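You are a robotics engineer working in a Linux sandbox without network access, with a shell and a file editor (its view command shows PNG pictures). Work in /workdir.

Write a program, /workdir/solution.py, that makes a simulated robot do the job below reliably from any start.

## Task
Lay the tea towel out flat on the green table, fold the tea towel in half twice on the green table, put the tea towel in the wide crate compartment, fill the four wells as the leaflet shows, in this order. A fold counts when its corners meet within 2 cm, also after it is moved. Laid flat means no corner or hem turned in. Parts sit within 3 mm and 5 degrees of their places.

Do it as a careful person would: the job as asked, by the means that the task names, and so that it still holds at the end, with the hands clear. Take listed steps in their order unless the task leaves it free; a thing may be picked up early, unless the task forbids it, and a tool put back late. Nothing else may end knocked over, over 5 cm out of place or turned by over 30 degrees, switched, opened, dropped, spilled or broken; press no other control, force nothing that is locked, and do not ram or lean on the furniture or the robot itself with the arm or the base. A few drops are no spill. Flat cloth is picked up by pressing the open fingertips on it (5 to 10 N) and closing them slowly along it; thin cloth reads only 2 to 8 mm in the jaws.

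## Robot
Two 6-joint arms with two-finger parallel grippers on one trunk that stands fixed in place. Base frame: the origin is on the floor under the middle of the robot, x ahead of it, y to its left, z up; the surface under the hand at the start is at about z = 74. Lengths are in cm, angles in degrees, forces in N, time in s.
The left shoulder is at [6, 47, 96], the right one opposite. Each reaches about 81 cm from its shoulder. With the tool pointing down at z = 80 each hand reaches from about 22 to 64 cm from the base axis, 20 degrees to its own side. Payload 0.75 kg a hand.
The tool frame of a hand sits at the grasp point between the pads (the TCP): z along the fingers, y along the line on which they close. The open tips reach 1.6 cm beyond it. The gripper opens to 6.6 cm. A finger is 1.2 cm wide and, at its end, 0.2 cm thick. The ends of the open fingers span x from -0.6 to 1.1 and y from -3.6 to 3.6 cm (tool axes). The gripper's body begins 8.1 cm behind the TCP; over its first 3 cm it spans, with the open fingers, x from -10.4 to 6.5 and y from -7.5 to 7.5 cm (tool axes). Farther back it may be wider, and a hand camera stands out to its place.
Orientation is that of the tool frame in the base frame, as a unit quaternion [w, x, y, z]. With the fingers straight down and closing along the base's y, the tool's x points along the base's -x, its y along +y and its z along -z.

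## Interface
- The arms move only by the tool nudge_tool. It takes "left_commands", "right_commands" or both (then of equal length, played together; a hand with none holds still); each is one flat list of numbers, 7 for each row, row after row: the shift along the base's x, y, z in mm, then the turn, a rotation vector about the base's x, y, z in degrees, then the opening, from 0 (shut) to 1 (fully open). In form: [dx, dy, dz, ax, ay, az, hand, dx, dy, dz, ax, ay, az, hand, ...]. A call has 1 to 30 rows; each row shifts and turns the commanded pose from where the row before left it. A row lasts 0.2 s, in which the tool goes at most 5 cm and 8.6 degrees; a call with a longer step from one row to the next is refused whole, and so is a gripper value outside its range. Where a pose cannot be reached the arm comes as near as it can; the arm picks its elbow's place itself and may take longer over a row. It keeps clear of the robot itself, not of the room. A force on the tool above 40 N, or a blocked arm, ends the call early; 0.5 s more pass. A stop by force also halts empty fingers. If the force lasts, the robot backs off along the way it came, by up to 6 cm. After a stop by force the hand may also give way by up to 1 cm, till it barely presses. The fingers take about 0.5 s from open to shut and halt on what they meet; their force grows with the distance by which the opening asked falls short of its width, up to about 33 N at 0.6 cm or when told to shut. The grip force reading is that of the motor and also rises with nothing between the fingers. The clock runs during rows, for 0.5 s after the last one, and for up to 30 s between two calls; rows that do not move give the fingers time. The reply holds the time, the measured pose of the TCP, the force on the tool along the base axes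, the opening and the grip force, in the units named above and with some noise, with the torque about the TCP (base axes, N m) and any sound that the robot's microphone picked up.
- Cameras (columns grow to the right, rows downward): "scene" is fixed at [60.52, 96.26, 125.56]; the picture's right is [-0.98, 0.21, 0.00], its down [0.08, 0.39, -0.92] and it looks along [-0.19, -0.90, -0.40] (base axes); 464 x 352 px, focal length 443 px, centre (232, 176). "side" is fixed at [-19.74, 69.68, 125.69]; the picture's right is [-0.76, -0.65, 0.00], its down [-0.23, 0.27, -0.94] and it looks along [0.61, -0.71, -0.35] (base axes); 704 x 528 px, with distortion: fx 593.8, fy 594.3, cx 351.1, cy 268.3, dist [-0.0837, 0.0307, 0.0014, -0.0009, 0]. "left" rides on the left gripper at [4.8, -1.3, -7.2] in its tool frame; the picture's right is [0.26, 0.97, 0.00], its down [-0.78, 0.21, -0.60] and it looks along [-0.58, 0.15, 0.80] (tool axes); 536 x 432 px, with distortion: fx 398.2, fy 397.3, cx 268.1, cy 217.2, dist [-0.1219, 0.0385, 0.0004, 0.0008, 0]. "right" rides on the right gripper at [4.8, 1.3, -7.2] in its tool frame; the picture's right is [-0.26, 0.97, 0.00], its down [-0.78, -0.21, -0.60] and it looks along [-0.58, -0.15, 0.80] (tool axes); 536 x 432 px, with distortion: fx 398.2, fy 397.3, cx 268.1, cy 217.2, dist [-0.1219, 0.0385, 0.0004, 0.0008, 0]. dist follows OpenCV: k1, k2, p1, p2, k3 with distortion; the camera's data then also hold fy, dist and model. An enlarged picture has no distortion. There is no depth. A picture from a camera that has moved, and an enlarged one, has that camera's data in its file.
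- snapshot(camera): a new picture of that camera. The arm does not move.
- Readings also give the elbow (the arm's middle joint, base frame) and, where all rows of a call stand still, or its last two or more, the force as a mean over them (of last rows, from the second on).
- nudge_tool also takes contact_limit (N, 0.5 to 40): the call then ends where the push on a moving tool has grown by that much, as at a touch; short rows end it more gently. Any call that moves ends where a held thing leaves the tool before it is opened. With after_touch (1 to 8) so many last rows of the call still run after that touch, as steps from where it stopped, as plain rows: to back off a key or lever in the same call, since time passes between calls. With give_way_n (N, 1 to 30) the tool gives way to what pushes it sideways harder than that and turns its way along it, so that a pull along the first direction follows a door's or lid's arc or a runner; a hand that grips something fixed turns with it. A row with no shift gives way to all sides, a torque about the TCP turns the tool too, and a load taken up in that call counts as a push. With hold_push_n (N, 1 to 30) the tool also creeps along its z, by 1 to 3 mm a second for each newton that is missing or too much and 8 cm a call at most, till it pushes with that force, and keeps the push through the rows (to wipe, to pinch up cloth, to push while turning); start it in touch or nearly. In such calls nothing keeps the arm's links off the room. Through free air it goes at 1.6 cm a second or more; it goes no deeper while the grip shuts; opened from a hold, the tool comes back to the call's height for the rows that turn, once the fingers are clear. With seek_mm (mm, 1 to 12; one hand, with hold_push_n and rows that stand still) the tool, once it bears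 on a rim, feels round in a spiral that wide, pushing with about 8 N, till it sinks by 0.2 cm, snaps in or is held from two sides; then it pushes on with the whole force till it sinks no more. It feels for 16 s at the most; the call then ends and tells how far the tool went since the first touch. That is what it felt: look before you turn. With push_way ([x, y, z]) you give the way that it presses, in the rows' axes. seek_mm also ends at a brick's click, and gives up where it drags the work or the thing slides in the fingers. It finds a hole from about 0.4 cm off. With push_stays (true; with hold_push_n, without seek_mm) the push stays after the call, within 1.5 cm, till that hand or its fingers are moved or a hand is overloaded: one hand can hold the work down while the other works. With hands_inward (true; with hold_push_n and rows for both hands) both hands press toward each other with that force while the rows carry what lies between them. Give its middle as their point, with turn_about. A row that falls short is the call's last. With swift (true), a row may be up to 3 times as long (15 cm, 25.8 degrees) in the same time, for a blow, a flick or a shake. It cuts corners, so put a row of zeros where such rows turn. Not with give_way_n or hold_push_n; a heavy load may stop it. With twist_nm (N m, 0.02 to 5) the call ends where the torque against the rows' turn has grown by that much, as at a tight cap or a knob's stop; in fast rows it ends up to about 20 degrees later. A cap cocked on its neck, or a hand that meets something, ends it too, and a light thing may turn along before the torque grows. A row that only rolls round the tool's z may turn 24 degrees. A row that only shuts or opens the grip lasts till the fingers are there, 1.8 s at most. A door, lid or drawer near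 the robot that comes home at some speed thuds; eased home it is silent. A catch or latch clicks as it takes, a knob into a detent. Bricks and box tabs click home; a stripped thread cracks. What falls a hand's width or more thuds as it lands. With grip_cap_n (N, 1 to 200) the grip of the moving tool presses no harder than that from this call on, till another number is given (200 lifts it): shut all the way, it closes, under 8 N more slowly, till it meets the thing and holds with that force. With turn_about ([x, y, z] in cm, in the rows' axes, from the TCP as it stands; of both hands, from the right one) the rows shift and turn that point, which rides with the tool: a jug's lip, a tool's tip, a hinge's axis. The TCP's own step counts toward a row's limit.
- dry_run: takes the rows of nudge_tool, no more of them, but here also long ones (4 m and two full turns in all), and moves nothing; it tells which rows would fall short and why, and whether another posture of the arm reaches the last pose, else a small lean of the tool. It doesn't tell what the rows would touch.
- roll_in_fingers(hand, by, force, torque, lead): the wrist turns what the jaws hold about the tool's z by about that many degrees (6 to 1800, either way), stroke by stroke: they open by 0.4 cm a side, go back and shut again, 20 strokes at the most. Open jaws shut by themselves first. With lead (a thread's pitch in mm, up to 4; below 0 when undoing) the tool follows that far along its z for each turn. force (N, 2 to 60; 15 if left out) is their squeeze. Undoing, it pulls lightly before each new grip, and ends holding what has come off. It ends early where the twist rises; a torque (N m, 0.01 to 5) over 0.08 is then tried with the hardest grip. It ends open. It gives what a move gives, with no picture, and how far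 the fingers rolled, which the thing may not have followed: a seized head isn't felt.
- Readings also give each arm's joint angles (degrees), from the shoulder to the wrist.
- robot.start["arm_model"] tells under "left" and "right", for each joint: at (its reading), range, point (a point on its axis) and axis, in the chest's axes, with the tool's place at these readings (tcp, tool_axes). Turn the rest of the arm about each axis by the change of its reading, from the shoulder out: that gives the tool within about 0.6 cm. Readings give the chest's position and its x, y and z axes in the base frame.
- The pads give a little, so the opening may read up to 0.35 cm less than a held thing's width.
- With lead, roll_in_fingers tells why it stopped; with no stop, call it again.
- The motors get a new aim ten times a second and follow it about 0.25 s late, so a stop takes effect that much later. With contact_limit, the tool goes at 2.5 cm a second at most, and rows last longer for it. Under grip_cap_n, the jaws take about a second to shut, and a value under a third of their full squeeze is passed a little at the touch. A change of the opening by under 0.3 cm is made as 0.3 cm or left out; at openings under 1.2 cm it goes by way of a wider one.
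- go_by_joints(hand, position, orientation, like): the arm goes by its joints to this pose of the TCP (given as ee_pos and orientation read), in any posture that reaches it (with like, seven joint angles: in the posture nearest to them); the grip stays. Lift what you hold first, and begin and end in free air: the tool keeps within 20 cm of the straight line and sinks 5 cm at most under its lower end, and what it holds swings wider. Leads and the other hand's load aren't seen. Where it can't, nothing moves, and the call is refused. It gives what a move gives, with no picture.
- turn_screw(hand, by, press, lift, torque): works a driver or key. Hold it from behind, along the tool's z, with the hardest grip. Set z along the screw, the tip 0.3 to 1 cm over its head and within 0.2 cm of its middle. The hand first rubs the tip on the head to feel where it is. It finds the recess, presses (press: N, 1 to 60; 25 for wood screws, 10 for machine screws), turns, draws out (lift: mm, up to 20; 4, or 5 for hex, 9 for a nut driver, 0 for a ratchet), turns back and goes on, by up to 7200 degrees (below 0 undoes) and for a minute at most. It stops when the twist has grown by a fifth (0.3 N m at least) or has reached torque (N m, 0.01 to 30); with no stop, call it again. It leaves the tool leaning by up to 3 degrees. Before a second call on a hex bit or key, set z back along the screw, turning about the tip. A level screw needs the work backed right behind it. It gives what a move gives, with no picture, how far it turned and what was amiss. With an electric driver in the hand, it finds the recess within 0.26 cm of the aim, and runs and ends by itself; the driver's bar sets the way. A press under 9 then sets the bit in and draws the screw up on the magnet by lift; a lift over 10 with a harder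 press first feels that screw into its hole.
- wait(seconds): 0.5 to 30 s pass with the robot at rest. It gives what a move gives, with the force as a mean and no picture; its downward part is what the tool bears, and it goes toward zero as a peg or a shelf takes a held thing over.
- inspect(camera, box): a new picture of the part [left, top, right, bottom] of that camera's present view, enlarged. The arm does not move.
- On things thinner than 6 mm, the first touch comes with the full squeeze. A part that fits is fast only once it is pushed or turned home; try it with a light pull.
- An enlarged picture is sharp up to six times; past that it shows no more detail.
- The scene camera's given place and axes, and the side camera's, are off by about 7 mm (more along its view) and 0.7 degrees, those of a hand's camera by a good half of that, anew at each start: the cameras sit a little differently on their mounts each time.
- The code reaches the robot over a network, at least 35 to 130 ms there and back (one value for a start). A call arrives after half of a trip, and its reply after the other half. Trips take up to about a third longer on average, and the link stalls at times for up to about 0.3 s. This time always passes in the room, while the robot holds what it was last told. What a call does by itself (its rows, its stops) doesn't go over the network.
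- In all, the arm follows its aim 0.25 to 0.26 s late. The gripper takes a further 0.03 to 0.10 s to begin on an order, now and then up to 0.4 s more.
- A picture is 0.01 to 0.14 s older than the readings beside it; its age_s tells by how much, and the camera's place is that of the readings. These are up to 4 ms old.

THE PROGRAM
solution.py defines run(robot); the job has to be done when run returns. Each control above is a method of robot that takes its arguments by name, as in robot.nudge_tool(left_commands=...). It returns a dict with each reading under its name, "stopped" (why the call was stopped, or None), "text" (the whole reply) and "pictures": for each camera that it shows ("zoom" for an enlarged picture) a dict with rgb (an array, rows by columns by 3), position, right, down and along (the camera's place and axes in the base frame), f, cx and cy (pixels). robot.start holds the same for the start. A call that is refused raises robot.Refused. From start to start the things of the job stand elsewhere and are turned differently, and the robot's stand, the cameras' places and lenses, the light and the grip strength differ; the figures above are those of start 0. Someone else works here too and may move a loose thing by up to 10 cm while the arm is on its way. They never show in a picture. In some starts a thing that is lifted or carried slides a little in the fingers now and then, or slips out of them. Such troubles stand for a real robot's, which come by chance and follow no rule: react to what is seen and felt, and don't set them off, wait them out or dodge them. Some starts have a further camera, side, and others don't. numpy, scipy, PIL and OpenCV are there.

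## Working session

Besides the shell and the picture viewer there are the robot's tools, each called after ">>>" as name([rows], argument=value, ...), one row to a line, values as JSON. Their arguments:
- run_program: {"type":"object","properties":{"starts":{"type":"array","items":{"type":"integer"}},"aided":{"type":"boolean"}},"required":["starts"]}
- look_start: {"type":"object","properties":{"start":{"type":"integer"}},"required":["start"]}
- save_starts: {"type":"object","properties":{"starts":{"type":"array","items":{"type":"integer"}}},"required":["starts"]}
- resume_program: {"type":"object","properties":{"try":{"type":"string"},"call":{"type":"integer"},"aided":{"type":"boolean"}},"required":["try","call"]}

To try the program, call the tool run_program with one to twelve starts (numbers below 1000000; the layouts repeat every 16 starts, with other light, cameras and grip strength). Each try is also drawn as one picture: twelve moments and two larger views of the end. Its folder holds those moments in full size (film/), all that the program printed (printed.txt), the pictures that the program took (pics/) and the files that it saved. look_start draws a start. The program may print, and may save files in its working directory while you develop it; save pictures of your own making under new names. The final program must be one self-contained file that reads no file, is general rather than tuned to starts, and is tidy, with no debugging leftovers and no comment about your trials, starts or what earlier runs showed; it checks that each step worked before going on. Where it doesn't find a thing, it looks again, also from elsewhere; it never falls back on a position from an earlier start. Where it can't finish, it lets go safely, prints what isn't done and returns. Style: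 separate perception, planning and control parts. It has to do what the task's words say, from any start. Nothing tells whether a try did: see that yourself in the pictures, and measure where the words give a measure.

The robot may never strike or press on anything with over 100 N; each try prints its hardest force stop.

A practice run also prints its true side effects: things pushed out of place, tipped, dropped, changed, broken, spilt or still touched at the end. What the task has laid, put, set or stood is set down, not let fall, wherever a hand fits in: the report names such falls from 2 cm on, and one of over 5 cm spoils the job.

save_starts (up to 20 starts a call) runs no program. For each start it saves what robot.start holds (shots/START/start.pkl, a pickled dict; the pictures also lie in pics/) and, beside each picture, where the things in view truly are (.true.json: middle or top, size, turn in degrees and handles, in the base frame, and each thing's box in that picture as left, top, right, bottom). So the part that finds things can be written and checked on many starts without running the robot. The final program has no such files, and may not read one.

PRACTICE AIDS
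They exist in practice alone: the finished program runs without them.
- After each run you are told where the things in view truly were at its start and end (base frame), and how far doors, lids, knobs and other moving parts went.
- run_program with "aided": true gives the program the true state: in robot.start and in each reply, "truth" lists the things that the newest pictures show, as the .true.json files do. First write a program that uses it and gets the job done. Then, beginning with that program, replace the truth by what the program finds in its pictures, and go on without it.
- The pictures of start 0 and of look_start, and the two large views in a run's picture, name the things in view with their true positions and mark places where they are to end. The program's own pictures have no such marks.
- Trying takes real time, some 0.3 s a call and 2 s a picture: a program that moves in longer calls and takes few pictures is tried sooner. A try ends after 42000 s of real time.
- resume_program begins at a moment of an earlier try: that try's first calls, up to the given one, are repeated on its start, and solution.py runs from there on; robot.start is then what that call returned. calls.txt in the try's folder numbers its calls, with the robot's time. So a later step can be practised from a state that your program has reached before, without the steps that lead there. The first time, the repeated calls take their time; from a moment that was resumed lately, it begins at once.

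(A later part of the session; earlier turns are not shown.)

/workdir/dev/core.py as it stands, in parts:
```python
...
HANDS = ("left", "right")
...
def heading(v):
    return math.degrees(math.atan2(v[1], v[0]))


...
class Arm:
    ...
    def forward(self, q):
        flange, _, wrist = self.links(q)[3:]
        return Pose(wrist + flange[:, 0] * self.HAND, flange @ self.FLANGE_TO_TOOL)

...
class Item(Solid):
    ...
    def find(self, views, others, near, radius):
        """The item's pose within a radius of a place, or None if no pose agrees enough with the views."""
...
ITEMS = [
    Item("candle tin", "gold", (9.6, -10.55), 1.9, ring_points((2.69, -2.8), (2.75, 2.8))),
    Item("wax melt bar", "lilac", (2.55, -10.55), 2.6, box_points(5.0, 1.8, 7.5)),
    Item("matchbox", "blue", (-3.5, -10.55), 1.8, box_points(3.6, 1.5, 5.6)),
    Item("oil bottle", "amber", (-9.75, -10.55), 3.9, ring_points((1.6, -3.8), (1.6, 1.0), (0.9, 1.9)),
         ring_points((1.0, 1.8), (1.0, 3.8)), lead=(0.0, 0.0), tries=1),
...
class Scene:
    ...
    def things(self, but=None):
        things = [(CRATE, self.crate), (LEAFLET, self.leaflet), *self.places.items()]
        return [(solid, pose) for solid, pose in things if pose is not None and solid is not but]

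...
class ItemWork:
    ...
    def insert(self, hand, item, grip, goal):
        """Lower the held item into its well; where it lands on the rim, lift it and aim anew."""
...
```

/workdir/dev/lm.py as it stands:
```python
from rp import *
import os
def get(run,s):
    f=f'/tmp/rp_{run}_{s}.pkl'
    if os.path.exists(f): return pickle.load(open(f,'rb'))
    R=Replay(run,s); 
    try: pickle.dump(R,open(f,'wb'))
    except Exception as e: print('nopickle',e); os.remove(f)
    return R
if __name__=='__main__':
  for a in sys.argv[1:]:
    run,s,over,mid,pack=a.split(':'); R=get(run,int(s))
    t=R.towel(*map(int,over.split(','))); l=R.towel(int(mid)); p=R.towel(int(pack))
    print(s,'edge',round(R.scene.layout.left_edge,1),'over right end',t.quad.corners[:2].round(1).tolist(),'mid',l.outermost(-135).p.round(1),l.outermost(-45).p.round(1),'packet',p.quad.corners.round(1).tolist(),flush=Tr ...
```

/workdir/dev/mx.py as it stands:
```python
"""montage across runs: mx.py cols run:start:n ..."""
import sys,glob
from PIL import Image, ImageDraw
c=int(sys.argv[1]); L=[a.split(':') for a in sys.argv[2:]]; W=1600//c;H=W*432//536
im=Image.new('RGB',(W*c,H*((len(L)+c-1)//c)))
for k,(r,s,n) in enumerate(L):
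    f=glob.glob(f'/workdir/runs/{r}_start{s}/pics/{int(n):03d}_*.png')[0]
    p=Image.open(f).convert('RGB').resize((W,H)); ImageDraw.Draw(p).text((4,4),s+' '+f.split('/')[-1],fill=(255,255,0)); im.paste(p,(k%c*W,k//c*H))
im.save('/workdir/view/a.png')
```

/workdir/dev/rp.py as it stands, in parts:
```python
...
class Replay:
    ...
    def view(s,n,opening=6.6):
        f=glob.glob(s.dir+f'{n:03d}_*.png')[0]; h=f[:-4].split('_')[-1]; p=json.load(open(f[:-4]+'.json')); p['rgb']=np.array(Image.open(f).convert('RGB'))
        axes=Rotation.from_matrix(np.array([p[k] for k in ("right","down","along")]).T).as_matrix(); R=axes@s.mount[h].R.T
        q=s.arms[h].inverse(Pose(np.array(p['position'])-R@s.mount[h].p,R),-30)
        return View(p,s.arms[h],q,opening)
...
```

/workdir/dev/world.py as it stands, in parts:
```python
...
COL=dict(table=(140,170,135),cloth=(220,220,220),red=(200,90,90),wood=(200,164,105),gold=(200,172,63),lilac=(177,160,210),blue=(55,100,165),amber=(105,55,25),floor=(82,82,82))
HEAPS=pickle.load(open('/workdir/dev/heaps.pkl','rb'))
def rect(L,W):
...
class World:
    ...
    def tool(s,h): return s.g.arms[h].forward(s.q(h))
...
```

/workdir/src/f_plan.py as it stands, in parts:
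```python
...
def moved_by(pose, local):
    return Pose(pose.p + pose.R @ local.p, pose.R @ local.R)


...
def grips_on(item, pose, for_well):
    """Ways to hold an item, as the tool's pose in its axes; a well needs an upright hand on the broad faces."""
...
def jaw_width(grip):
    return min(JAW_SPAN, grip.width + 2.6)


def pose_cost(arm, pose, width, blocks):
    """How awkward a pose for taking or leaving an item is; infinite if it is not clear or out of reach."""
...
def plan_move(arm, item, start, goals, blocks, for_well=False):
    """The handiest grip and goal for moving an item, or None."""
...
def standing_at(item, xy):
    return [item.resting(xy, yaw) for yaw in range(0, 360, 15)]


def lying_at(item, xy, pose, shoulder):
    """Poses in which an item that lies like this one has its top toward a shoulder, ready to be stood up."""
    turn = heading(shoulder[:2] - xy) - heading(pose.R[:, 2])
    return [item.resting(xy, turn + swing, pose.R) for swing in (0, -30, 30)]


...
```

```bash
cd /workdir; grep -n "^class Item" -A125 src/c_things.py; grep -n "^ITEMS" -A12 src/c_things.py; cat dev/rp.py | cut -c1-200
```

```text
108:class Item(Solid):
109-    """A thing for a well: its colour, its well in the crate's axes, and where below its top it is held.
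110-
111-    The lead makes up for its drift as it is lowered; after so many tries on the rim it has turned in the fingers.
112-    """
113-
114-    def __init__(self, name, colour, well, hold, *parts, lead=(-0.14, 0.04), tries=3):
115-        super().__init__(*parts)
116-        self.name, self.colour, self.well, self.hold = name, colour, np.array(well), hold
117-        self.lead, self.tries = lead, tries
118-        self.size = np.ptp(self.points, axis=0)
119-        self.round = len(self.points) > 8
120-
121-    def coloured(self, views, pose):
122-        """How many pixels within the outline have the item's colour, per view."""
123-        return np.array([view.mask(self.colour)[self.silhouette(pose, view)].sum() for view in views])
124-
125-    def contour(self, view, pose):
126-        """Points of the body that lie on its outline, and the outline's outward directions in the picture."""
127-        rows = []
128-        for part in self.parts if self.round else [box_points(*self.size - BEVEL)]:
129-            uv = view.project(pose.p + part @ pose.R.T)
130-            ring = cv2.convexHull(uv.astype(np.float32), returnPoints=False)[:, 0]
131-            for i, j in zip(ring, np.roll(ring, -1)):
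132-                count = int(norm(uv[j] - uv[i]) / 5) + 1
133-                rows += [[*(part[i] + (part[j] - part[i]) * (k + 0.5) / count), *-across(unit(uv[j] - uv[i]))] for k in range(count)]
134-        return np.hsplit(np.array(rows), [3])
135-
136-    def fit_held(self, view, pose, tool):
137-        """The pose in the fingers of the camera's own hand that puts the outline on the picture's edges."""
138-        (points, normals), pivot = self.contour(view, pose), tip_of(tool)
139-
140-        def moved(x):
141-            turn = turn_matrix(tool.R[:, 1] * x[3])
142-            return Pose(pivot + turn @ (pose.p - pivot) + tool.R @ x[:3], turn @ pose.R)
143-
144-        best, spread = np.zeros(4), np.array([0.6, 0.2, 0.7, 7.0])
145-        steps = np.array(list(itertools.product(*(np.linspace(-1, 1, count) for count in (7, 3, 5, 5)))))
146-        for share, gap in ((1, 4), (0.45, 2.5), (0.2, 1.5), (0.1, 1)):
147-            options = best + steps * spread * share
148-            contrasts = view.contrast(np.array([p + points @ R.T for p, R in map(moved, options)]), normals * gap)
149-            best = options[np.argmax(contrasts - 0.02 * norm(options / spread) ** 2)]
150-        return moved(best)
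151-
152-    def stands_at(self, view, pose):
153-        """Whether the outline of the item's upper part fits the picture's edges best at this pose, and has its colour."""
154-        points, normals = self.contour(view, pose)
155-        upper = points[:, 2] > WELL_DEPTH + 0.6 - self.size[2] / 2
156-        shifts = at_height(list(itertools.product(np.arange(-2.1, 2.2, 0.15), repeat=2)), 0.0)
157-        contrasts = view.contrast(pose.p + shifts[:, None] + points[upper] @ pose.R.T, normals[upper] * 2.5)
158-        return norm(shifts[contrasts.argmax()]) < 0.7 and self.coloured([view], pose)[0] > 100
159-
160-    def top_first(self, views, pose):
161-        """The pose, turned end for end if the gold lid is seen at its foot."""
162-        if self.colour != "gold":
163-            return pose
164-        lid = Solid(self.points[self.points[:, 2] > 0], self.points[self.points[:, 2] > 0] * [1, 1, 0.5])
165-        poses = pose, Pose(pose.p, pose.R @ rot(0, 180))
166-        return max(poses, key=lambda p: sum(view.mask("gold")[lid.silhouette(p, view)].sum() for view in views))
167-
168-    def guess(self, views, xy, tilt, yaws):
169-        """The resting pose near a place that covers most of the item's colour and least of the table."""
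170-        shifts = at_height(list(itertools.product(np.arange(-4, 4.1, 0.4), repeat=2)), 0.0)
171-        points = np.vstack([self.points[::1 + 2 * self.round] * share for share in (0.85, 0.6, 0.3)])
172-        options = []
173-        for pose in (self.resting(xy, yaw, tilt) for yaw in yaws):
174-            placed = pose.p + points @ pose.R.T + shifts[:, None]
175-            scores = sum(view.share(self.colour, uv) - 3 * view.share("table", uv)
176-                         for view in views for uv in [view.project(placed)]).sum(1)
177-            scores = ndimage.uniform_filter(scores.reshape(21, 21), 2).ravel()
178-            options.append((scores.max(), Pose(pose.p + shifts[scores.argmax()], pose.R)))
179-        return [pose for _, pose in sorted(options, key=lambda option: -option[0])[:3]]
180-
181-    def identify(self, views, xy):
182-        """The best pose near a place, standing or else lying, and its agreement with the views."""
183-        half_turn = range(0, 180, 20)
184-        postures = [(np.eye(3), [0] if self.round else half_turn),
185-                    (rot(0, 90), range(0, 360, 20) if len(self.parts) > 1 else half_turn)]
186-        postures += [] if self.round else [(rot(1, 90), half_turn)]
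187-        best = (-math.inf, None)
188-        for tilt, yaws in postures:
189-            for pose in self.guess(views, xy, tilt, yaws) if best[0] < 0.85 else []:
190-                pose = self.fit(views, pose, 1.0)
191-                best = max(best, (self.agreement(views, pose) - 0.05 * (tilt[2, 2] < 1), pose), key=lambda b: b[0])
192-        return best
193-
194-    def find(self, views, others, near, radius):
195-        """The item's pose within a radius of a place, or None if no pose agrees enough with the views."""
196-        tops = [TopView(views, np.subtract(near[:2], radius), np.add(near[:2], radius), 0.5, TABLE_Z + z)
197-                for z in (0.8, 3.0, 5.2)]
198-        votes = sum(top.count(self.colour, others) * ~top.bare for top in tops)
199-        votes = ndimage.gaussian_filter(votes, 2) * (ndimage.uniform_filter(tops[0].bare.astype(float), 25) > 0.2)
200-        for _ in range(4):
201-            xy = tops[0].best(votes)
202-            counts = self.coloured(views, self.resting(xy, 0))
203-            best = [views[i] for i in np.argsort(-counts)[:4] if counts[i] > 20]
204-            score, pose = self.identify(best, xy) if best and votes.max() > 0.1 else (0, None)
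205-            if score > 0.45:
206-                return self.top_first(best, pose)
207-            votes[norm(tops[0].xy - xy) < 5] = 0
208-        return None
209-
210-
211-# In the order of the leaflet's steps.
212-ITEMS = [
213-    Item("candle tin", "gold", (9.6, -10.55), 1.9, ring_points((2.69, -2.8), (2.75, 2.8))),
214-    Item("wax melt bar", "lilac", (2.55, -10.55), 2.6, box_points(5.0, 1.8, 7.5)),
215-    Item("matchbox", "blue", (-3.5, -10.55), 1.8, box_points(3.6, 1.5, 5.6)),
216-    Item("oil bottle", "amber", (-9.75, -10.55), 3.9, ring_points((1.6, -3.8), (1.6, 1.0), (0.9, 1.9)),
217-         ring_points((1.0, 1.8), (1.0, 3.8)), lead=(0.0, 0.0), tries=1),
218-]
219-CRATE_SIZE = np.array([28.0, 28.8, 3.6])
220-CRATE_FLOOR_Z, WELL_DEPTH, CHAMFER = TABLE_Z + 0.5, 2.25, 0.15
221-COMPARTMENT, COMPARTMENT_SIZE = np.array([0.0, 3.5]), np.array([26.6, 20.4])
222-CRATE = Solid(box_points(*CRATE_SIZE))
223-LEAFLET_SIZE = np.array([19.3, 42.0, 27.6])
224-LEAFLET = Solid(np.array([(x, y, z) for x, z in ((-9.65, -13.8), (9.65, -13.8), (0.0, 13.8)) for y in (-21, 21)]))
225-
226-
227-def find_left_edge(top):
228-    """The y at which the table ends on the left."""
229-    table = grown(shrunk(top.bare, 2), 2)
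230-    rows = table[(top.xy[:, 0, 0] > 22) & (top.xy[:, 0, 0] < 60) & table.any(1)]
231-    if len(rows) == 0:
232-        raise Failure("the table's edge is not in sight")
233-    return float(np.percentile(top.xy[0, -1, 1] - rows[:, ::-1].argmax(1) * top.cell, 65))
212:ITEMS = [
213-    Item("candle tin", "gold", (9.6, -10.55), 1.9, ring_points((2.69, -2.8), (2.75, 2.8))),
214-    Item("wax melt bar", "lilac", (2.55, -10.55), 2.6, box_points(5.0, 1.8, 7.5)),
215-    Item("matchbox", "blue", (-3.5, -10.55), 1.8, box_points(3.6, 1.5, 5.6)),
216-    Item("oil bottle", "amber", (-9.75, -10.55), 3.9, ring_points((1.6, -3.8), (1.6, 1.0), (0.9, 1.9)),
217-         ring_points((1.0, 1.8), (1.0, 3.8)), lead=(0.0, 0.0), tries=1),
218-]
219-CRATE_SIZE = np.array([28.0, 28.8, 3.6])
220-CRATE_FLOOR_Z, WELL_DEPTH, CHAMFER = TABLE_Z + 0.5, 2.25, 0.15
221-COMPARTMENT, COMPARTMENT_SIZE = np.array([0.0, 3.5]), np.array([26.6, 20.4])
222-CRATE = Solid(box_points(*CRATE_SIZE))
223-LEAFLET_SIZE = np.array([19.3, 42.0, 27.6])
224-LEAFLET = Solid(np.array([(x, y, z) for x, z in ((-9.65, -13.8), (9.65, -13.8), (0.0, 13.8)) for y in (-21, 21)]))
"""perception replayed from an unlogged run's pictures"""
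import pickle,json,glob,sys,numpy as np
from PIL import Image
from core import *
np.set_printoptions(precision=2,suppress=True,linewidth=200)
class Replay:
    def __init__(s,run,start):
        s.dir=f'/workdir/runs/{run}_start{start}/pics/'; s.start=pickle.load(open(f'/workdir/shots/{start}/start.pkl','rb'))
        s.arms={h:Arm(h,s.start) for h in HANDS}; s.mount={}
        for h in HANDS: s.mount[h]=View(s.start['pictures'][h],s.arms[h],np.array(s.start[h+'_joint angles'],float)[Arm.JOINTS],6.6).mount
        s.ns=sorted(int(f.split('/')[-1][:3]) for f in glob.glob(s.dir+'*.png') if '/000_' not in f)
        views=[s.view(n) for n in s.ns[:2*len(list(survey_poses()))]]
        calibrate_by_features(s.arms,Matches(views))
        s.scene=sc=Scene(s); top=TopView(views,(15,-90),(92,62),0.3); sc.crate=find_crate(views,top); sc.leaflet=find_leaflet(views,top,sc.crate)
        sc.layout=Layout(find_near_edge(top),find_left_edge(top),sc.crate); s.blocks=sc.blocks()
    def view(s,n,opening=6.6):
        f=glob.glob(s.dir+f'{n:03d}_*.png')[0]; h=f[:-4].split('_')[-1]; p=json.load(open(f[:-4]+'.json')); p['rgb']=np.array(Image.open(f).convert('RGB'))
        axes=Rotation.from_matrix(np.array([p[k] for k in ("right","down","along")]).T).as_matrix(); R=axes@s.mount[h].R.T
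        q=s.arms[h].inverse(Pose(np.array(p['position'])-R@s.mount[h].p,R),-30)
        return View(p,s.arms[h],q,opening)
    def towel(s,*ns): return s.scene.outline([s.view(n) for n in ns])
def tell(t): print('quad',t.quad.corners.round(1).tolist(),'L',t.quad.lengths,'W',t.quad.widths,'gaps',t.corner_gaps(t.quad),'rag %.2f'%t.raggedness(),'side',t.turned_in_side())
```

```bash
cd /workdir/dev; export OMP_NUM_THREADS=1 OPENBLAS_NUM_THREADS=1; cat > /tmp/w241.py <<'EOF'
import sys; sys.path.insert(0,'/workdir/dev')
from lm import *
R=get('043',241); sc=R.scene; it=ITEMS[1]; arms=R.arms
blocks=sc.blocks()
for ns,near in (((436,438),(32,0)),((451,453),(32,0)),((467,469),(32,0))):
    views=[R.view(n) for n in ns]
    p=it.find(views,sc.things(),np.array([*near,76.]),18)
    print(ns,p.p,p.R.round(2).tolist())
for n in (440,455,472,485,498): 
    v=R.view(n); t=arms['left'].forward(v.q); print(n,t.p,t.R[:,2])
def opts(pose):
    for name,spots in (('hand',sc.layout.handovers),('clear',sc.layout.clearings)):
        for spot in spots:
            for h in HANDS:
                pl=plan_move(arms[h],it,pose,standing_at(it,spot),blocks)
                print(name,spot,h,pl and (pl[0].tool.R[:,2],heading(pl[1].R[:,0])))
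for g in lying_at(it,sc.layout.clearings[0],p,arms['left'].shoulder):
    print('GOAL',g.p,g.R.round(2).tolist())
    for h in HANDS: print(h,[(round(math.degrees(math.acos(-k.tool.R[2,2]))),round(pose_cost(arms[h],moved_by(g,k.tool),jaw_width(k),blocks),0)) for k in grips_on(it,g,False) if pose_cost(arms[h],moved_by(g,k.tool),jaw_width(k),blocks)<1e9])
    opts(g)
EOF
timeout 300 python3 /tmp/w241.py & python3 mx.py 5 043:239:{287,289,291,303,321} 043:244:{272,274,276,291,310} 043:245:{271,273,283,299,317} 043:239:{357,586} 043:244:{327,502} 043:245:{333,479} 043:241:{335,339,354,356}; awk '$1>=380 && $1<=440' ../runs/043_start241/calls.txt | awk '{printf "%s:%s:%s ",$1,$2,substr($4,1,2)}'; wait
```

```text
380:686.6:nu 381:687.6:nu 382:689.1:nu 383:691.3:nu 384:692.3:nu 385:693.7:nu 386:695.7:nu 387:697.1:nu 388:699.7:nu 389:699.8:sn 390:702.0:nu 391:702.0:sn 392:707.8:nu 393:707.9:sn 394:709.1:nu 395:710.1:nu 396:711.1:nu 397:712.9:nu 398:715.1:nu 399:716.1:nu 400:718.9:nu 401:720.9:nu 402:725.1:nu 403:725.1:sn 404:727.5:nu 405:727.6:sn 406:733.1:nu 407:733.2:sn 408:734.4:nu 409:735.4:nu 410:736.5:nu 411:738.3:nu 412:740.8:nu 413:741.7:nu 414:742.9:nu 415:747.6:nu 416:749.2:nu 417:750.4:nu 418:754.2:nu 419:754.3:sn 420:758.3:nu 421:758.4:sn 422:763.3:nu 423:763.4:sn 424:764.9:nu 425:765.9:nu 426:766.9:nu 427:768.4:nu 428:770.7:nu 429:771.6:nu 430:772.8:nu 431:775.4:nu 432:777.0:nu 433:778.8:nu 434:780.0:nu 435:782.0:nu 436:782.1:sn 437:783.6:nu 438:784.6:nu 439:785.5:nu 440:787.1:nu (436, 438) [ 34.37 -10.74  76.5 ] [[-0.0, -0.97, -0.25], [0.0, -0.25, 0.97], [-1.0, 0.0, 0.0]]
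(451, 453) [34.03 -9.97 76.5 ] [[-0.0, -0.97, -0.25], [0.0, -0.25, 0.97], [-1.0, 0.0, 0.0]]
(467, 469) [30.9  -4.43 76.5 ] [[-0.0, -0.38, -0.93], [0.0, -0.93, 0.38], [-1.0, 0.0, 0.0]]
440 [32.56 -5.53 81.91] [ 0.19 -0.79 -0.58]
455 [32.51 -4.17 80.86] [ 0.17 -0.71 -0.68]
472 [31.14 -4.23 82.4 ] [ 0.    0.03 -1.  ]
485 [44.19 16.24 83.73] [-0.  0. -1.]
498 [44.07 16.46 83.32] [-0.01  0.01 -1.  ]
GOAL [44.  16.  76.5] [[-0.0, -0.63, -0.77], [0.0, -0.77, 0.63], [-1.0, 0.0, 0.0]]
left [(108, np.float64(18.0)), (102, np.float64(12.0)), (96, np.float64(6.0)), (90, np.float64(0.0)), (84, np.float64(6.0)), (78, np.float64(12.0)), (72, np.float64(18.0)), (66, np.float64(24.0))]
right []
hand [32.  0.] left None
hand [32.  0.] right None
hand [30. -4.] left None
hand [30. -4.] right None
hand [36.  0.] left None
hand [36.  0.] right None
clear [44 16] left None
clear [44 16] right None
clear [42 26] left None
clear [42 26] right None
clear [46  6] left None
clear [46  6] right None
GOAL [44.  16.  76.5] [[-0.0, -0.93, -0.35], [0.0, -0.35, 0.93], [-1.0, 0.0, 0.0]]
left [(42, np.float64(58.0)), (48, np.float64(53.0)), (54, np.float64(51.0)), (60, np.float64(51.0)), (66, np.float64(47.0)), (72, np.float64(43.0)), (78, np.float64(39.0)), (84, np.float64(35.0)), (90, np.float64(32.0)), (96, np.float64(41.0)), (102, np.float64(50.0)), (108, np.float64(59.0)), (114, np.float64(69.0)), (114, np.float64(33.0)), (108, np.float64(20.0)), (102, np.float64(14.0)), (96, np.float64(8.0)), (90, np.float64(2.0)), (84, np.float64(8.0)), (78, np.float64(15.0)), (72, np.float64(21.0)), (66, np.float64(27.0)), (60, np.float64(33.0)), (54, np.float64(39.0)), (48, np.float64(45.0)), (42, np.float64(52.0)), (36, np.float64(59.0))]
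right []
hand [32.  0.] left (array([ 0.81, -0.  , -0.59]), -150.0)
hand [32.  0.] right None
hand [30. -4.] left (array([ 0.81, -0.  , -0.59]), -150.0)
hand [30. -4.] right None
hand [36.  0.] left (array([ 0.81, -0.  , -0.59]), -135.00000000000003)
hand [36.  0.] right None
clear [44 16] left (array([ 0.81, -0.  , -0.59]), 59.99999999999999)
clear [44 16] right None
clear [42 26] left (array([ 0.59, -0.  , -0.81]), 150.0)
clear [42 26] right None
clear [46  6] left (array([ 0.81, -0.  , -0.59]), 29.999999999999996)
clear [46  6] right None
GOAL [44.  16.  76.5] [[-0.0, -0.16, -0.99], [0.0, -0.99, 0.16], [-1.0, 0.0, 0.0]]
left [(42, np.float64(58.0)), (48, np.float64(53.0)), (54, np.float64(51.0)), (60, np.float64(51.0)), (66, np.float64(47.0)), (72, np.float64(43.0)), (78, np.float64(39.0)), (84, np.float64(35.0)), (90, np.float64(32.0)), (96, np.float64(41.0)), (102, np.float64(50.0)), (108, np.float64(59.0)), (114, np.float64(69.0)), (114, np.float64(33.0)), (108, np.float64(20.0)), (102, np.float64(14.0)), (96, np.float64(8.0)), (90, np.float64(2.0)), (84, np.float64(8.0)), (78, np.float64(15.0)), (72, np.float64(21.0)), (66, np.float64(27.0)), (60, np.float64(33.0)), (54, np.float64(39.0)), (48, np.float64(45.0)), (42, np.float64(52.0)), (36, np.float64(59.0))]
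right []
hand [32.  0.] left (array([ 0.81, -0.  , -0.59]), -150.0)
hand [32.  0.] right None
hand [30. -4.] left (array([ 0.81, -0.  , -0.59]), -150.0)
hand [30. -4.] right None
hand [36.  0.] left (array([ 0.81, -0.  , -0.59]), -135.00000000000003)
hand [36.  0.] right None
clear [44 16] left (array([ 0.81, -0.  , -0.59]), 59.99999999999999)
clear [44 16] right None
clear [42 26] left (array([ 0.59, -0.  , -0.81]), 150.0)
clear [42 26] right None
clear [46  6] left (array([ 0.81, -0.  , -0.59]), 29.999999999999996)
clear [46  6] right None
```

View /workdir/view/a.png

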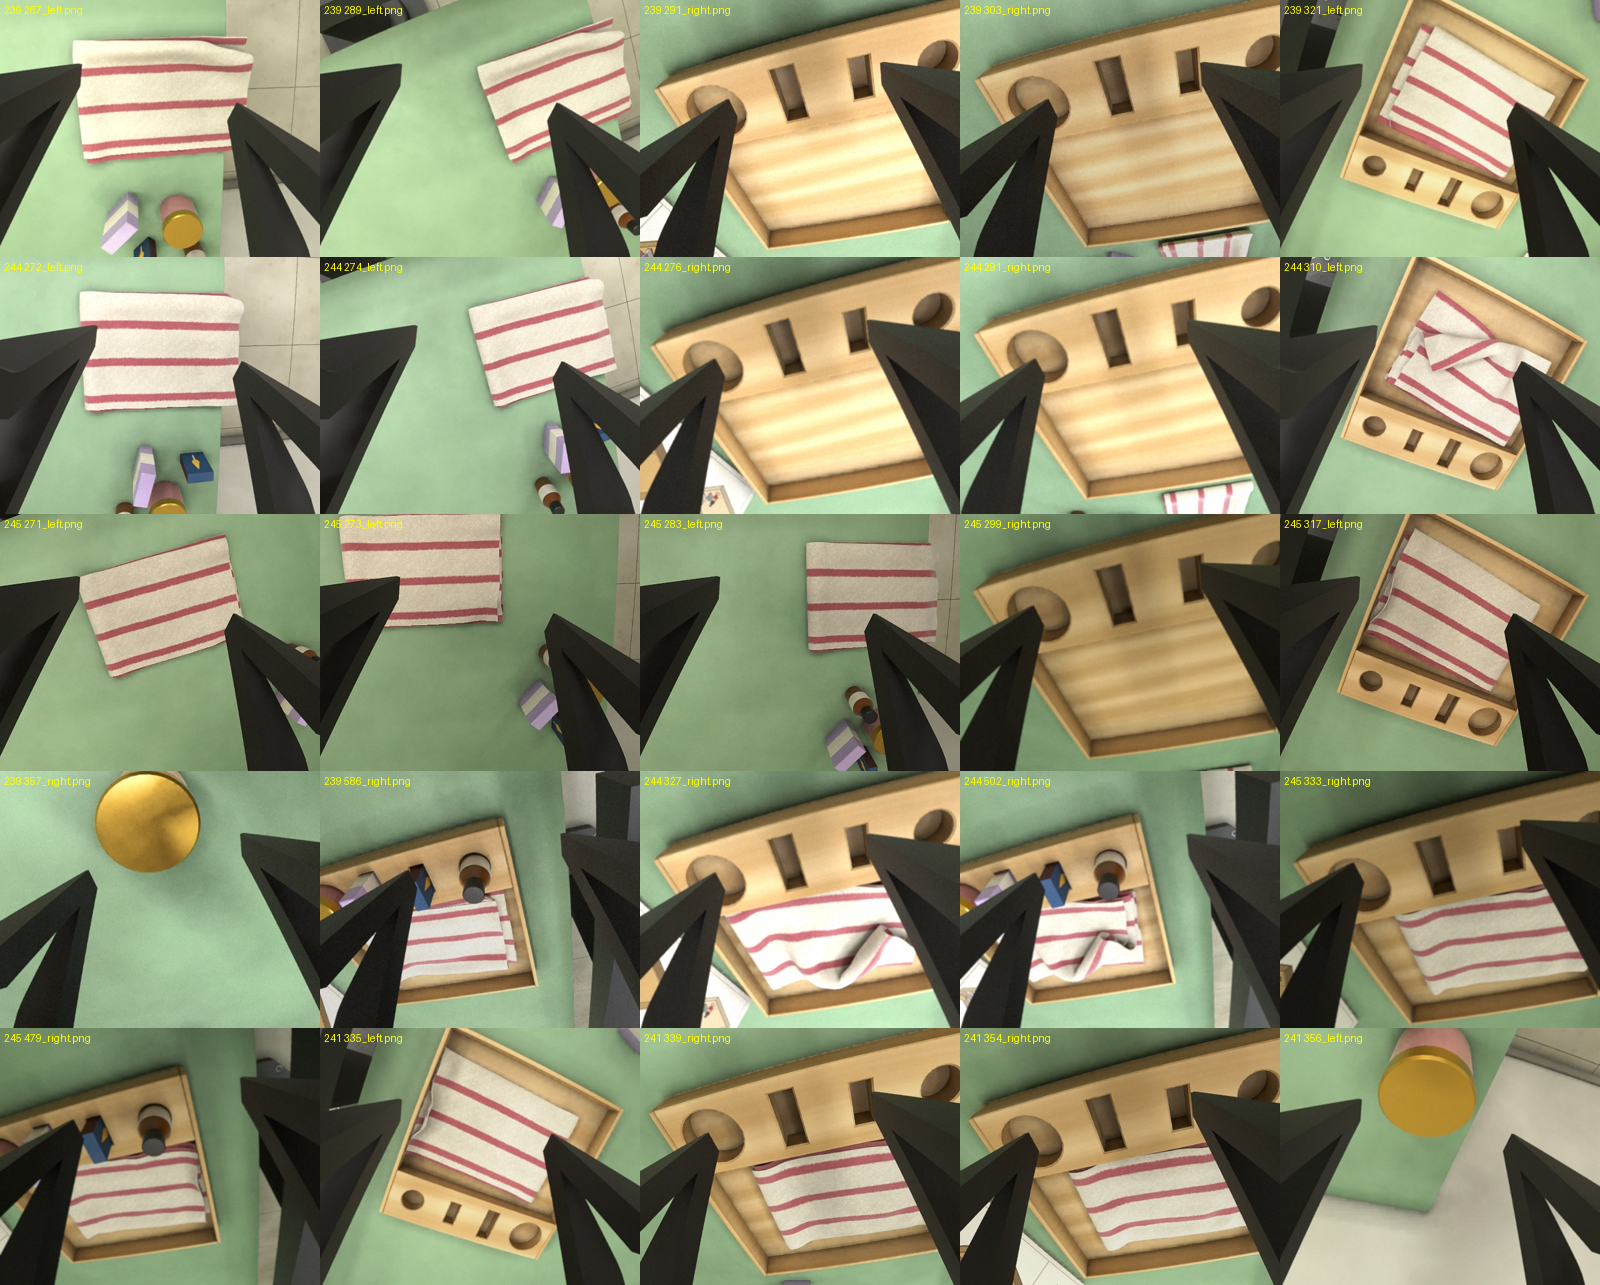

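```bash
cd /workdir/dev; sed -n 119,242p ../src/d_towel.py; grep -n "def skid" -A22 ../src/g_rig.py; grep -n "def towel_in_crate" -A18 ../src/*.py; ls /tmp/rp_* ../shots | tr '\n' ' '; nproc; python3 mx.py 4 043:239:{265,267,277,279,287,289,321,323} 043:244:{261,263,274,312}
```

```text
        """Where the edges meet that run roughly like a guessed corner's."""
        (p, a), (q, b) = self.edge(guess.p, guess.a, guess.b, reach), self.edge(guess.p, guess.b, guess.a, reach)
        if abs(a @ b) > 0.7:
            return guess
        return Corner(p + a * ((q - p) @ across(b)) / (a @ across(b)), a, b)

    def outermost(self, angle):
        """The corner that sticks out farthest along a heading."""
        p = self.points[self.seen][np.argmax(self.points[self.seen] @ along(angle))]
        corner = self.corner_near(Corner(p, along(angle + 135), along(angle - 135)))
        return corner if norm(corner.p - p) < 1.5 else corner._replace(p=p)

    def four_sides(self, reach):
        """Where the outline's four sides meet, each taken over that reach from the corner."""
        box = cv2.boxPoints(cv2.minAreaRect(self.points.astype(np.float32))).astype(float)
        box = np.array(sorted(box, key=lambda p: heading(p - box.mean(0))))
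        box = max((np.roll(box, k, 0) for k in range(4)), key=lambda b: unit(b[3] - b[0])[1])
        return Quad([self.corner_near(Corner(p, unit(box[(i + 1) % 4] - p), unit(box[i - 1] - p)), reach).p
                     for i, p in enumerate(box)])

    @cached_property
    def quad(self):
        return self.four_sides(11.0)

    @cached_property
    def frame(self):
        """The spread towel's corners; where one is turned in far, the sides are taken over a longer reach."""
        return self.quad if self.quad.misfit(TOWEL_LENGTH, TOWEL_WIDTH) < 1.0 else self.four_sides(28.0)

    def corner_gaps(self, quad):
        """How far the outline falls short of each corner."""
        return norm(self.points[:, None] - quad.corners).min(0)

    def raggedness(self):
        """How far the outline strays from its four sides, or falls short of their corners."""
        ring = self.quad.corners.astype(np.float32)
        strays = [abs(cv2.pointPolygonTest(ring, tuple(p), True)) for p in self.points[self.seen]]
        return max(*self.corner_gaps(self.quad), *strays)

    def is_spread(self):
        """Whether all four hems lie open, whatever the corners do."""
        return self.frame.misfit(TOWEL_LENGTH, TOWEL_WIDTH) < 2.0 and self.corner_gaps(self.frame).max() < 7.0

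    def turned_in_side(self):
        """If the towel lies spread but for a turned-in corner, the side of that hem: 1 for near, -1 for far."""
        gaps = self.corner_gaps(self.frame)
        if self.is_spread() and (0.72 if self.frame is self.quad else 1.5) < gaps.max() < 5.0:
            return 1 if gaps.argmax() in (0, 3) else -1
        return None

    def measures(self, length, width, tolerance):
        """Whether the cloth lies as a rectangle of that size."""
        return self.quad.misfit(length, width) < tolerance + 0.25 and self.raggedness() < tolerance

    def middle_stripe(self):
        """How far beyond the flat towel's middle line its middle stripe lies."""
        found = [distance_to_stripe(self.views, self.quad.centre + self.quad.leftward * y, self.quad.away) for y in (-18, -9, 0, 9, 18)]
        return math.copysign(STRIPE_OFFSET, sum(distance or 0.0 for distance in found))

    def fold_errors(self, hand, stripe):
        """At one end of the lengthwise fold: by how much the upper hem falls short of the lower, and overshoots it.

        The stripes tell where the upper layer's hem and the towel's middle line are.
        """
        inward, away = self.quad.leftward * -SIDE[hand], self.quad.away
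        p = self.quad.ends[hand] + inward * 2.2
        distance, local = distance_to_stripe(self.views, p, away), (self.points - p) @ np.array([away, inward]).T
        sides = local[self.seen & (local[:, 1] > -1.2) & (local[:, 1] < 2.5), 0]
        if distance is None or not (sides < 0).any() or not (sides > 0).any():
            raise Failure("the folded towel's end is not in sight")
        middle = TOWEL_WIDTH / 4 + wrap(distance - stripe - TOWEL_WIDTH / 4, STRIPE_PITCH)
        return middle - TOWEL_WIDTH / 2 - np.median(sides[sides < 0]), 2 * (np.percentile(sides[sides > 0], 75) - middle)

    def fold_mismatch(self, stripe):
        """How far the corners of the lengthwise fold are from meeting."""
        short, long = np.transpose([self.fold_errors(hand, stripe) for hand in HANDS])
        return math.hypot(max(abs(short).max(), long.max() - 0.3), max(0.0, self.quad.lengths[1] - TOWEL_LENGTH - 0.4))

    def end_mismatch(self):
        """A measure of how the ends of the second fold miss each other: blunt corners, or a packet over half the length."""
        return max(*self.corner_gaps(self.quad)[:2], self.quad.lengths.mean() - TOWEL_LENGTH / 2 + 0.1)

    def upper_hem(self, stripe):
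        """The hem on top of the lengthwise fold."""
        hem, overlaps = self.quad.long_hem(1), {h: float(np.clip(self.fold_errors(h, stripe)[0] - 0.2, 0, 3)) for h in HANDS}
        return hem._replace(corners={h: k._replace(p=k.p + k.b * overlaps[h]) for h, k in hem.corners.items()}, overlaps=overlaps)

    def corner_at(self, i, way):
        """The corner at a point of the outline, to be held by the hem that runs that way round."""
        a, b = (unit(self.ahead(side * 4.0)[i] - self.points[i]) for side in (way, -way))
        return Corner(self.points[i], *(along(heading(a + b) - 45 * side) for side in (way, -way)))

    def hems(self):
        """Stretches between two corners that look like a whole hem, each with its likeness.

        The stripes end on the short hems and run alongside the long ones.
        """
        before, after = unit(self.points - self.ahead(-2.5)), unit(self.ahead(2.5) - self.points)
        bend = np.degrees(np.arctan2((across(before) * after).sum(1), (before * after).sum(1))) * self.seen
        tips = np.flatnonzero((bend == ndimage.maximum_filter1d(bend, 17, mode="wrap")) & (bend > 35))
        bordered = self.striped.any(0)
        for i, j in itertools.permutations(tips, 2):
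            stretch = np.arange(i - 16, j + 16 + len(bend) * (j < i)) % len(bend)
            length, middle, beyond = (len(stretch) - 32) * self.STEP, stretch[28:-28], np.r_[stretch[:12], stretch[-12:]]
            if not 20 < length < 50:
                continue
            long = length > 37.5
            likeness = (min(bend[i], 90) + min(bend[j], 90) - max(0, abs(bend[middle]).max() - 30) / 2) / 45
            likeness -= abs(length - (TOWEL_LENGTH if long else TOWEL_WIDTH)) / 3
            if long:
                likeness += 8 * bordered[middle].mean() * (norm(self.points[i] - self.points[j]) / length) ** 2
            else:
                labels, count = ndimage.label(self.striped[0, middle])
                stripe_ends = sum(0.4 < (labels == k + 1).sum() * self.STEP < 2.4 for k in range(count))
                likeness += min(stripe_ends, 6) * 0.75 + 3 * bordered[beyond].mean()
            first, second = self.corner_at(i, 1), self.corner_at(j, -1)
            if long and first.p[1] > second.p[1]:
                yield likeness, Hem({"left": first, "right": second}, length, long, 1)
            elif long:
                yield likeness, Hem({"left": second, "right": first}, length, long, -1)
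            elif unit(second.p - first.p)[1] > -0.35:
                yield likeness, Hem({"left": other_way(second), "right": other_way(first)}, length, long, 1)
            else:
                yield likeness, Hem({"left": other_way(first), "right": other_way(second)}, length, long, -1)
252:    def skid(self, hand, poses, width, push, hover=2.5):
253-        """Slide cloth over the table under the open fingertips."""
254-        self.travel(dict(HOME, **{hand: raised(poses[0], hover)}), {hand: width}, ease=False)
255-        level = self.press({hand: poses[0]}, push)[hand]
256-        self.wipe({hand: [raised(pose, level) for pose in poses[1:] + poses[-1:]]}, push)
257-        self.resync(hand)
258-        self.move({hand: raised(self.target(hand), hover + 0.5)}, 8, ease=False)
259-
260-    def set_down_cloth(self):
261-        """Lower whatever cloth the hands hold, and open them."""
262-        tips = {h: tip for h, tip in self.tips().items() if self.width[h] < 0.1}
263-        if tips:
264-            clear = min(block.distance(at_height(tip, TABLE_Z + 3)) for block in self.blocks for tip in tips.values()) > 8
265-            drop = max(0, min(tip[2] for tip in tips.values()) - TABLE_Z - (5 if clear else 12))
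266-            self.move({h: reaching(self.arms[h], tip - UP * drop, self.target(h).R, -2) for h, tip in tips.items()},
267-                      12, by_joints=True)
268-            self.jaws({h: JAW_SPAN for h in tips})
269-
270-    # ---- items
271-
272-    def back_off(self, hand, way):
273-        """Draw the hand back along its fingers, if they are down among the things."""
274-        if tip_of(self.target(hand))[2] < CRUISE_Z - 3:
../src/c_things.py:323:def towel_in_crate(views, crate):
../src/c_things.py-324-    """The area of cloth within the crate's wide compartment, and that on its walls."""
../src/c_things.py-325-    centre = in_crate(crate, COMPARTMENT)
../src/c_things.py-326-    areas = []
../src/c_things.py-327-    for z, inner, outer in ((CRATE_FLOOR_Z + 1.0, -99, 0.0), (TABLE_Z + CRATE_SIZE[2], 0.1, 0.7)):
../src/c_things.py-328-        top = TopView(views, centre - 17, centre + 17, 0.2, z)
../src/c_things.py-329-        beyond = (abs((top.xy - centre) @ crate.R[:2, :2]) - COMPARTMENT_SIZE / 2).max(-1)
../src/c_things.py-330-        cloth = (top.count("cloth") > 0) & (top.count("wood") == 0) & ~top.bare
../src/c_things.py-331-        areas.append((cloth & (beyond > inner) & (beyond < outer)).sum() * top.cell ** 2)
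../src/c_things.py-332-    return areas
../src/c_things.py-333-
../src/c_things.py-334-
../src/c_things.py-335-def find_leaflet(views, top, crate):
../src/c_things.py-336-    """The pose of the leaflet's stand, which is behind the crate."""
../src/c_things.py-337-    x, y = top.xy[..., 0], top.xy[..., 1]
../src/c_things.py-338-    paper = ~top.bare & (top.count("cloth") > 0) & (x > crate.p[0] + 14.5) & (x < crate.p[0] + 36) & (y < crate.p[1] + 40)
../src/c_things.py-339-    cells = top.xy[top.patch(paper & (y > crate.p[1] - 27))]
../src/c_things.py-340-    guess = np.percentile(cells[:, 0], 5) + LEAFLET_SIZE[0] / 2, np.percentile(cells[:, 1], 98) - LEAFLET_SIZE[1] / 2
../src/c_things.py-341-    return LEAFLET.fit(views, LEAFLET.resting(guess, 0), 5.0)
/tmp/rp_039_218.pkl /tmp/rp_039_219.pkl /tmp/rp_039_220.pkl /tmp/rp_039_221.pkl /tmp/rp_039_222.pkl /tmp/rp_039_224.pkl /tmp/rp_039_227.pkl /tmp/rp_041_229.pkl /tmp/rp_043_241.pkl  ../shots: 0 1 10 11 12 13 14 15 192 193 194 195 196 197 198 199 2 200 201 202 203 204 205 206 207 208 209 210 211 212 213 214 215 216 217 218 219 220 221 222 223 224 225 226 227 229 232 237 238 239 241 244 245 247 248 3 4 5 6 7 8 9 2
```

View /workdir/view/a.png

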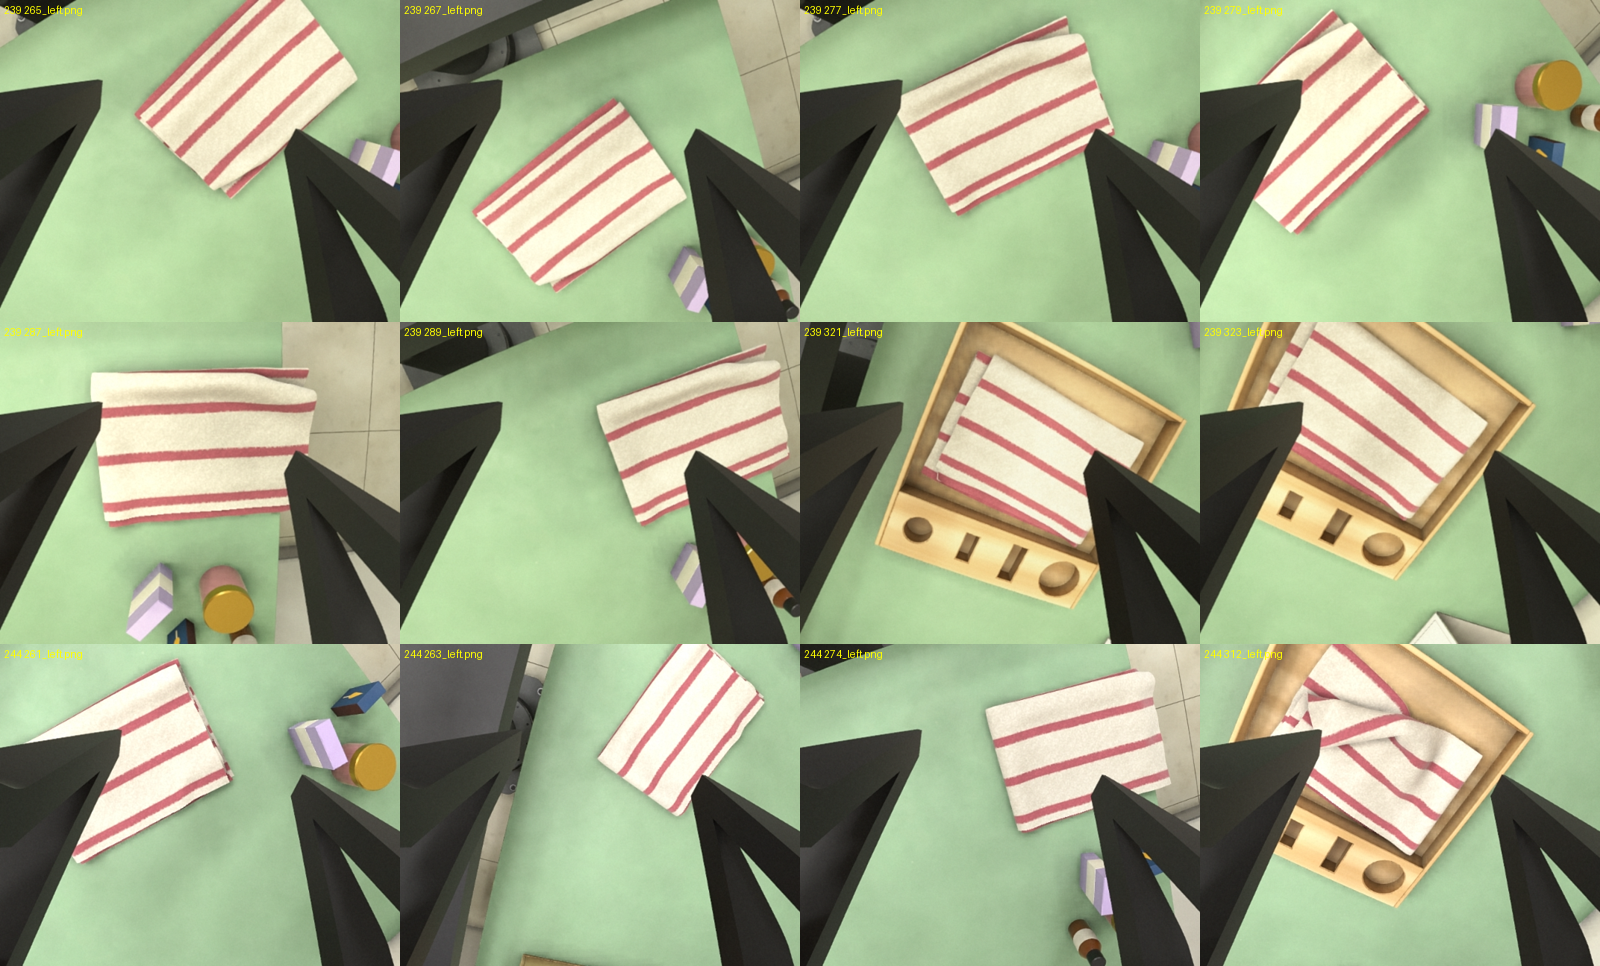

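>>> save_starts(starts=[240,242,243,246,249,228,230,231,233,234,235,236])

```text
shots/240: start.pkl, pics/000_scene.true.json, pics/000_right.true.json, pics/000_left.true.json, pics/000_side.true.json
shots/242: start.pkl, pics/000_scene.true.json, pics/000_right.true.json, pics/000_left.true.json, pics/000_side.true.json
shots/243: start.pkl, pics/000_scene.true.json, pics/000_right.true.json, pics/000_left.true.json, pics/000_side.true.json
shots/246: start.pkl, pics/000_scene.true.json, pics/000_right.true.json, pics/000_left.true.json, pics/000_side.true.json
shots/249: start.pkl, pics/000_scene.true.json, pics/000_right.true.json, pics/000_left.true.json, pics/000_side.true.json
shots/228: start.pkl, pics/000_scene.true.json, pics/000_right.true.json, pics/000_left.true.json, pics/000_side.true.json
shots/230: start.pkl, pics/000_scene.true.json, pics/000_right.true.json, pics/000_left.true.json, pics/000_side.true.json
shots/231: start.pkl, pics/000_scene.true.json, pics/000_right.true.json, pics/000_left.true.json, pics/000_side.true.json
shots/233: start.pkl, pics/000_scene.true.json, pics/000_right.true.json, pics/000_left.true.json, pics/000_side.true.json
shots/234: start.pkl, pics/000_scene.true.json, pics/000_right.true.json, pics/000_left.true.json, pics/000_side.true.json
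shots/235: start.pkl, pics/000_scene.true.json, pics/000_right.true.json, pics/000_left.true.json, pics/000_side.true.json
shots/236: start.pkl, pics/000_scene.true.json, pics/000_right.true.json, pics/000_left.true.json, pics/000_side.true.json
```

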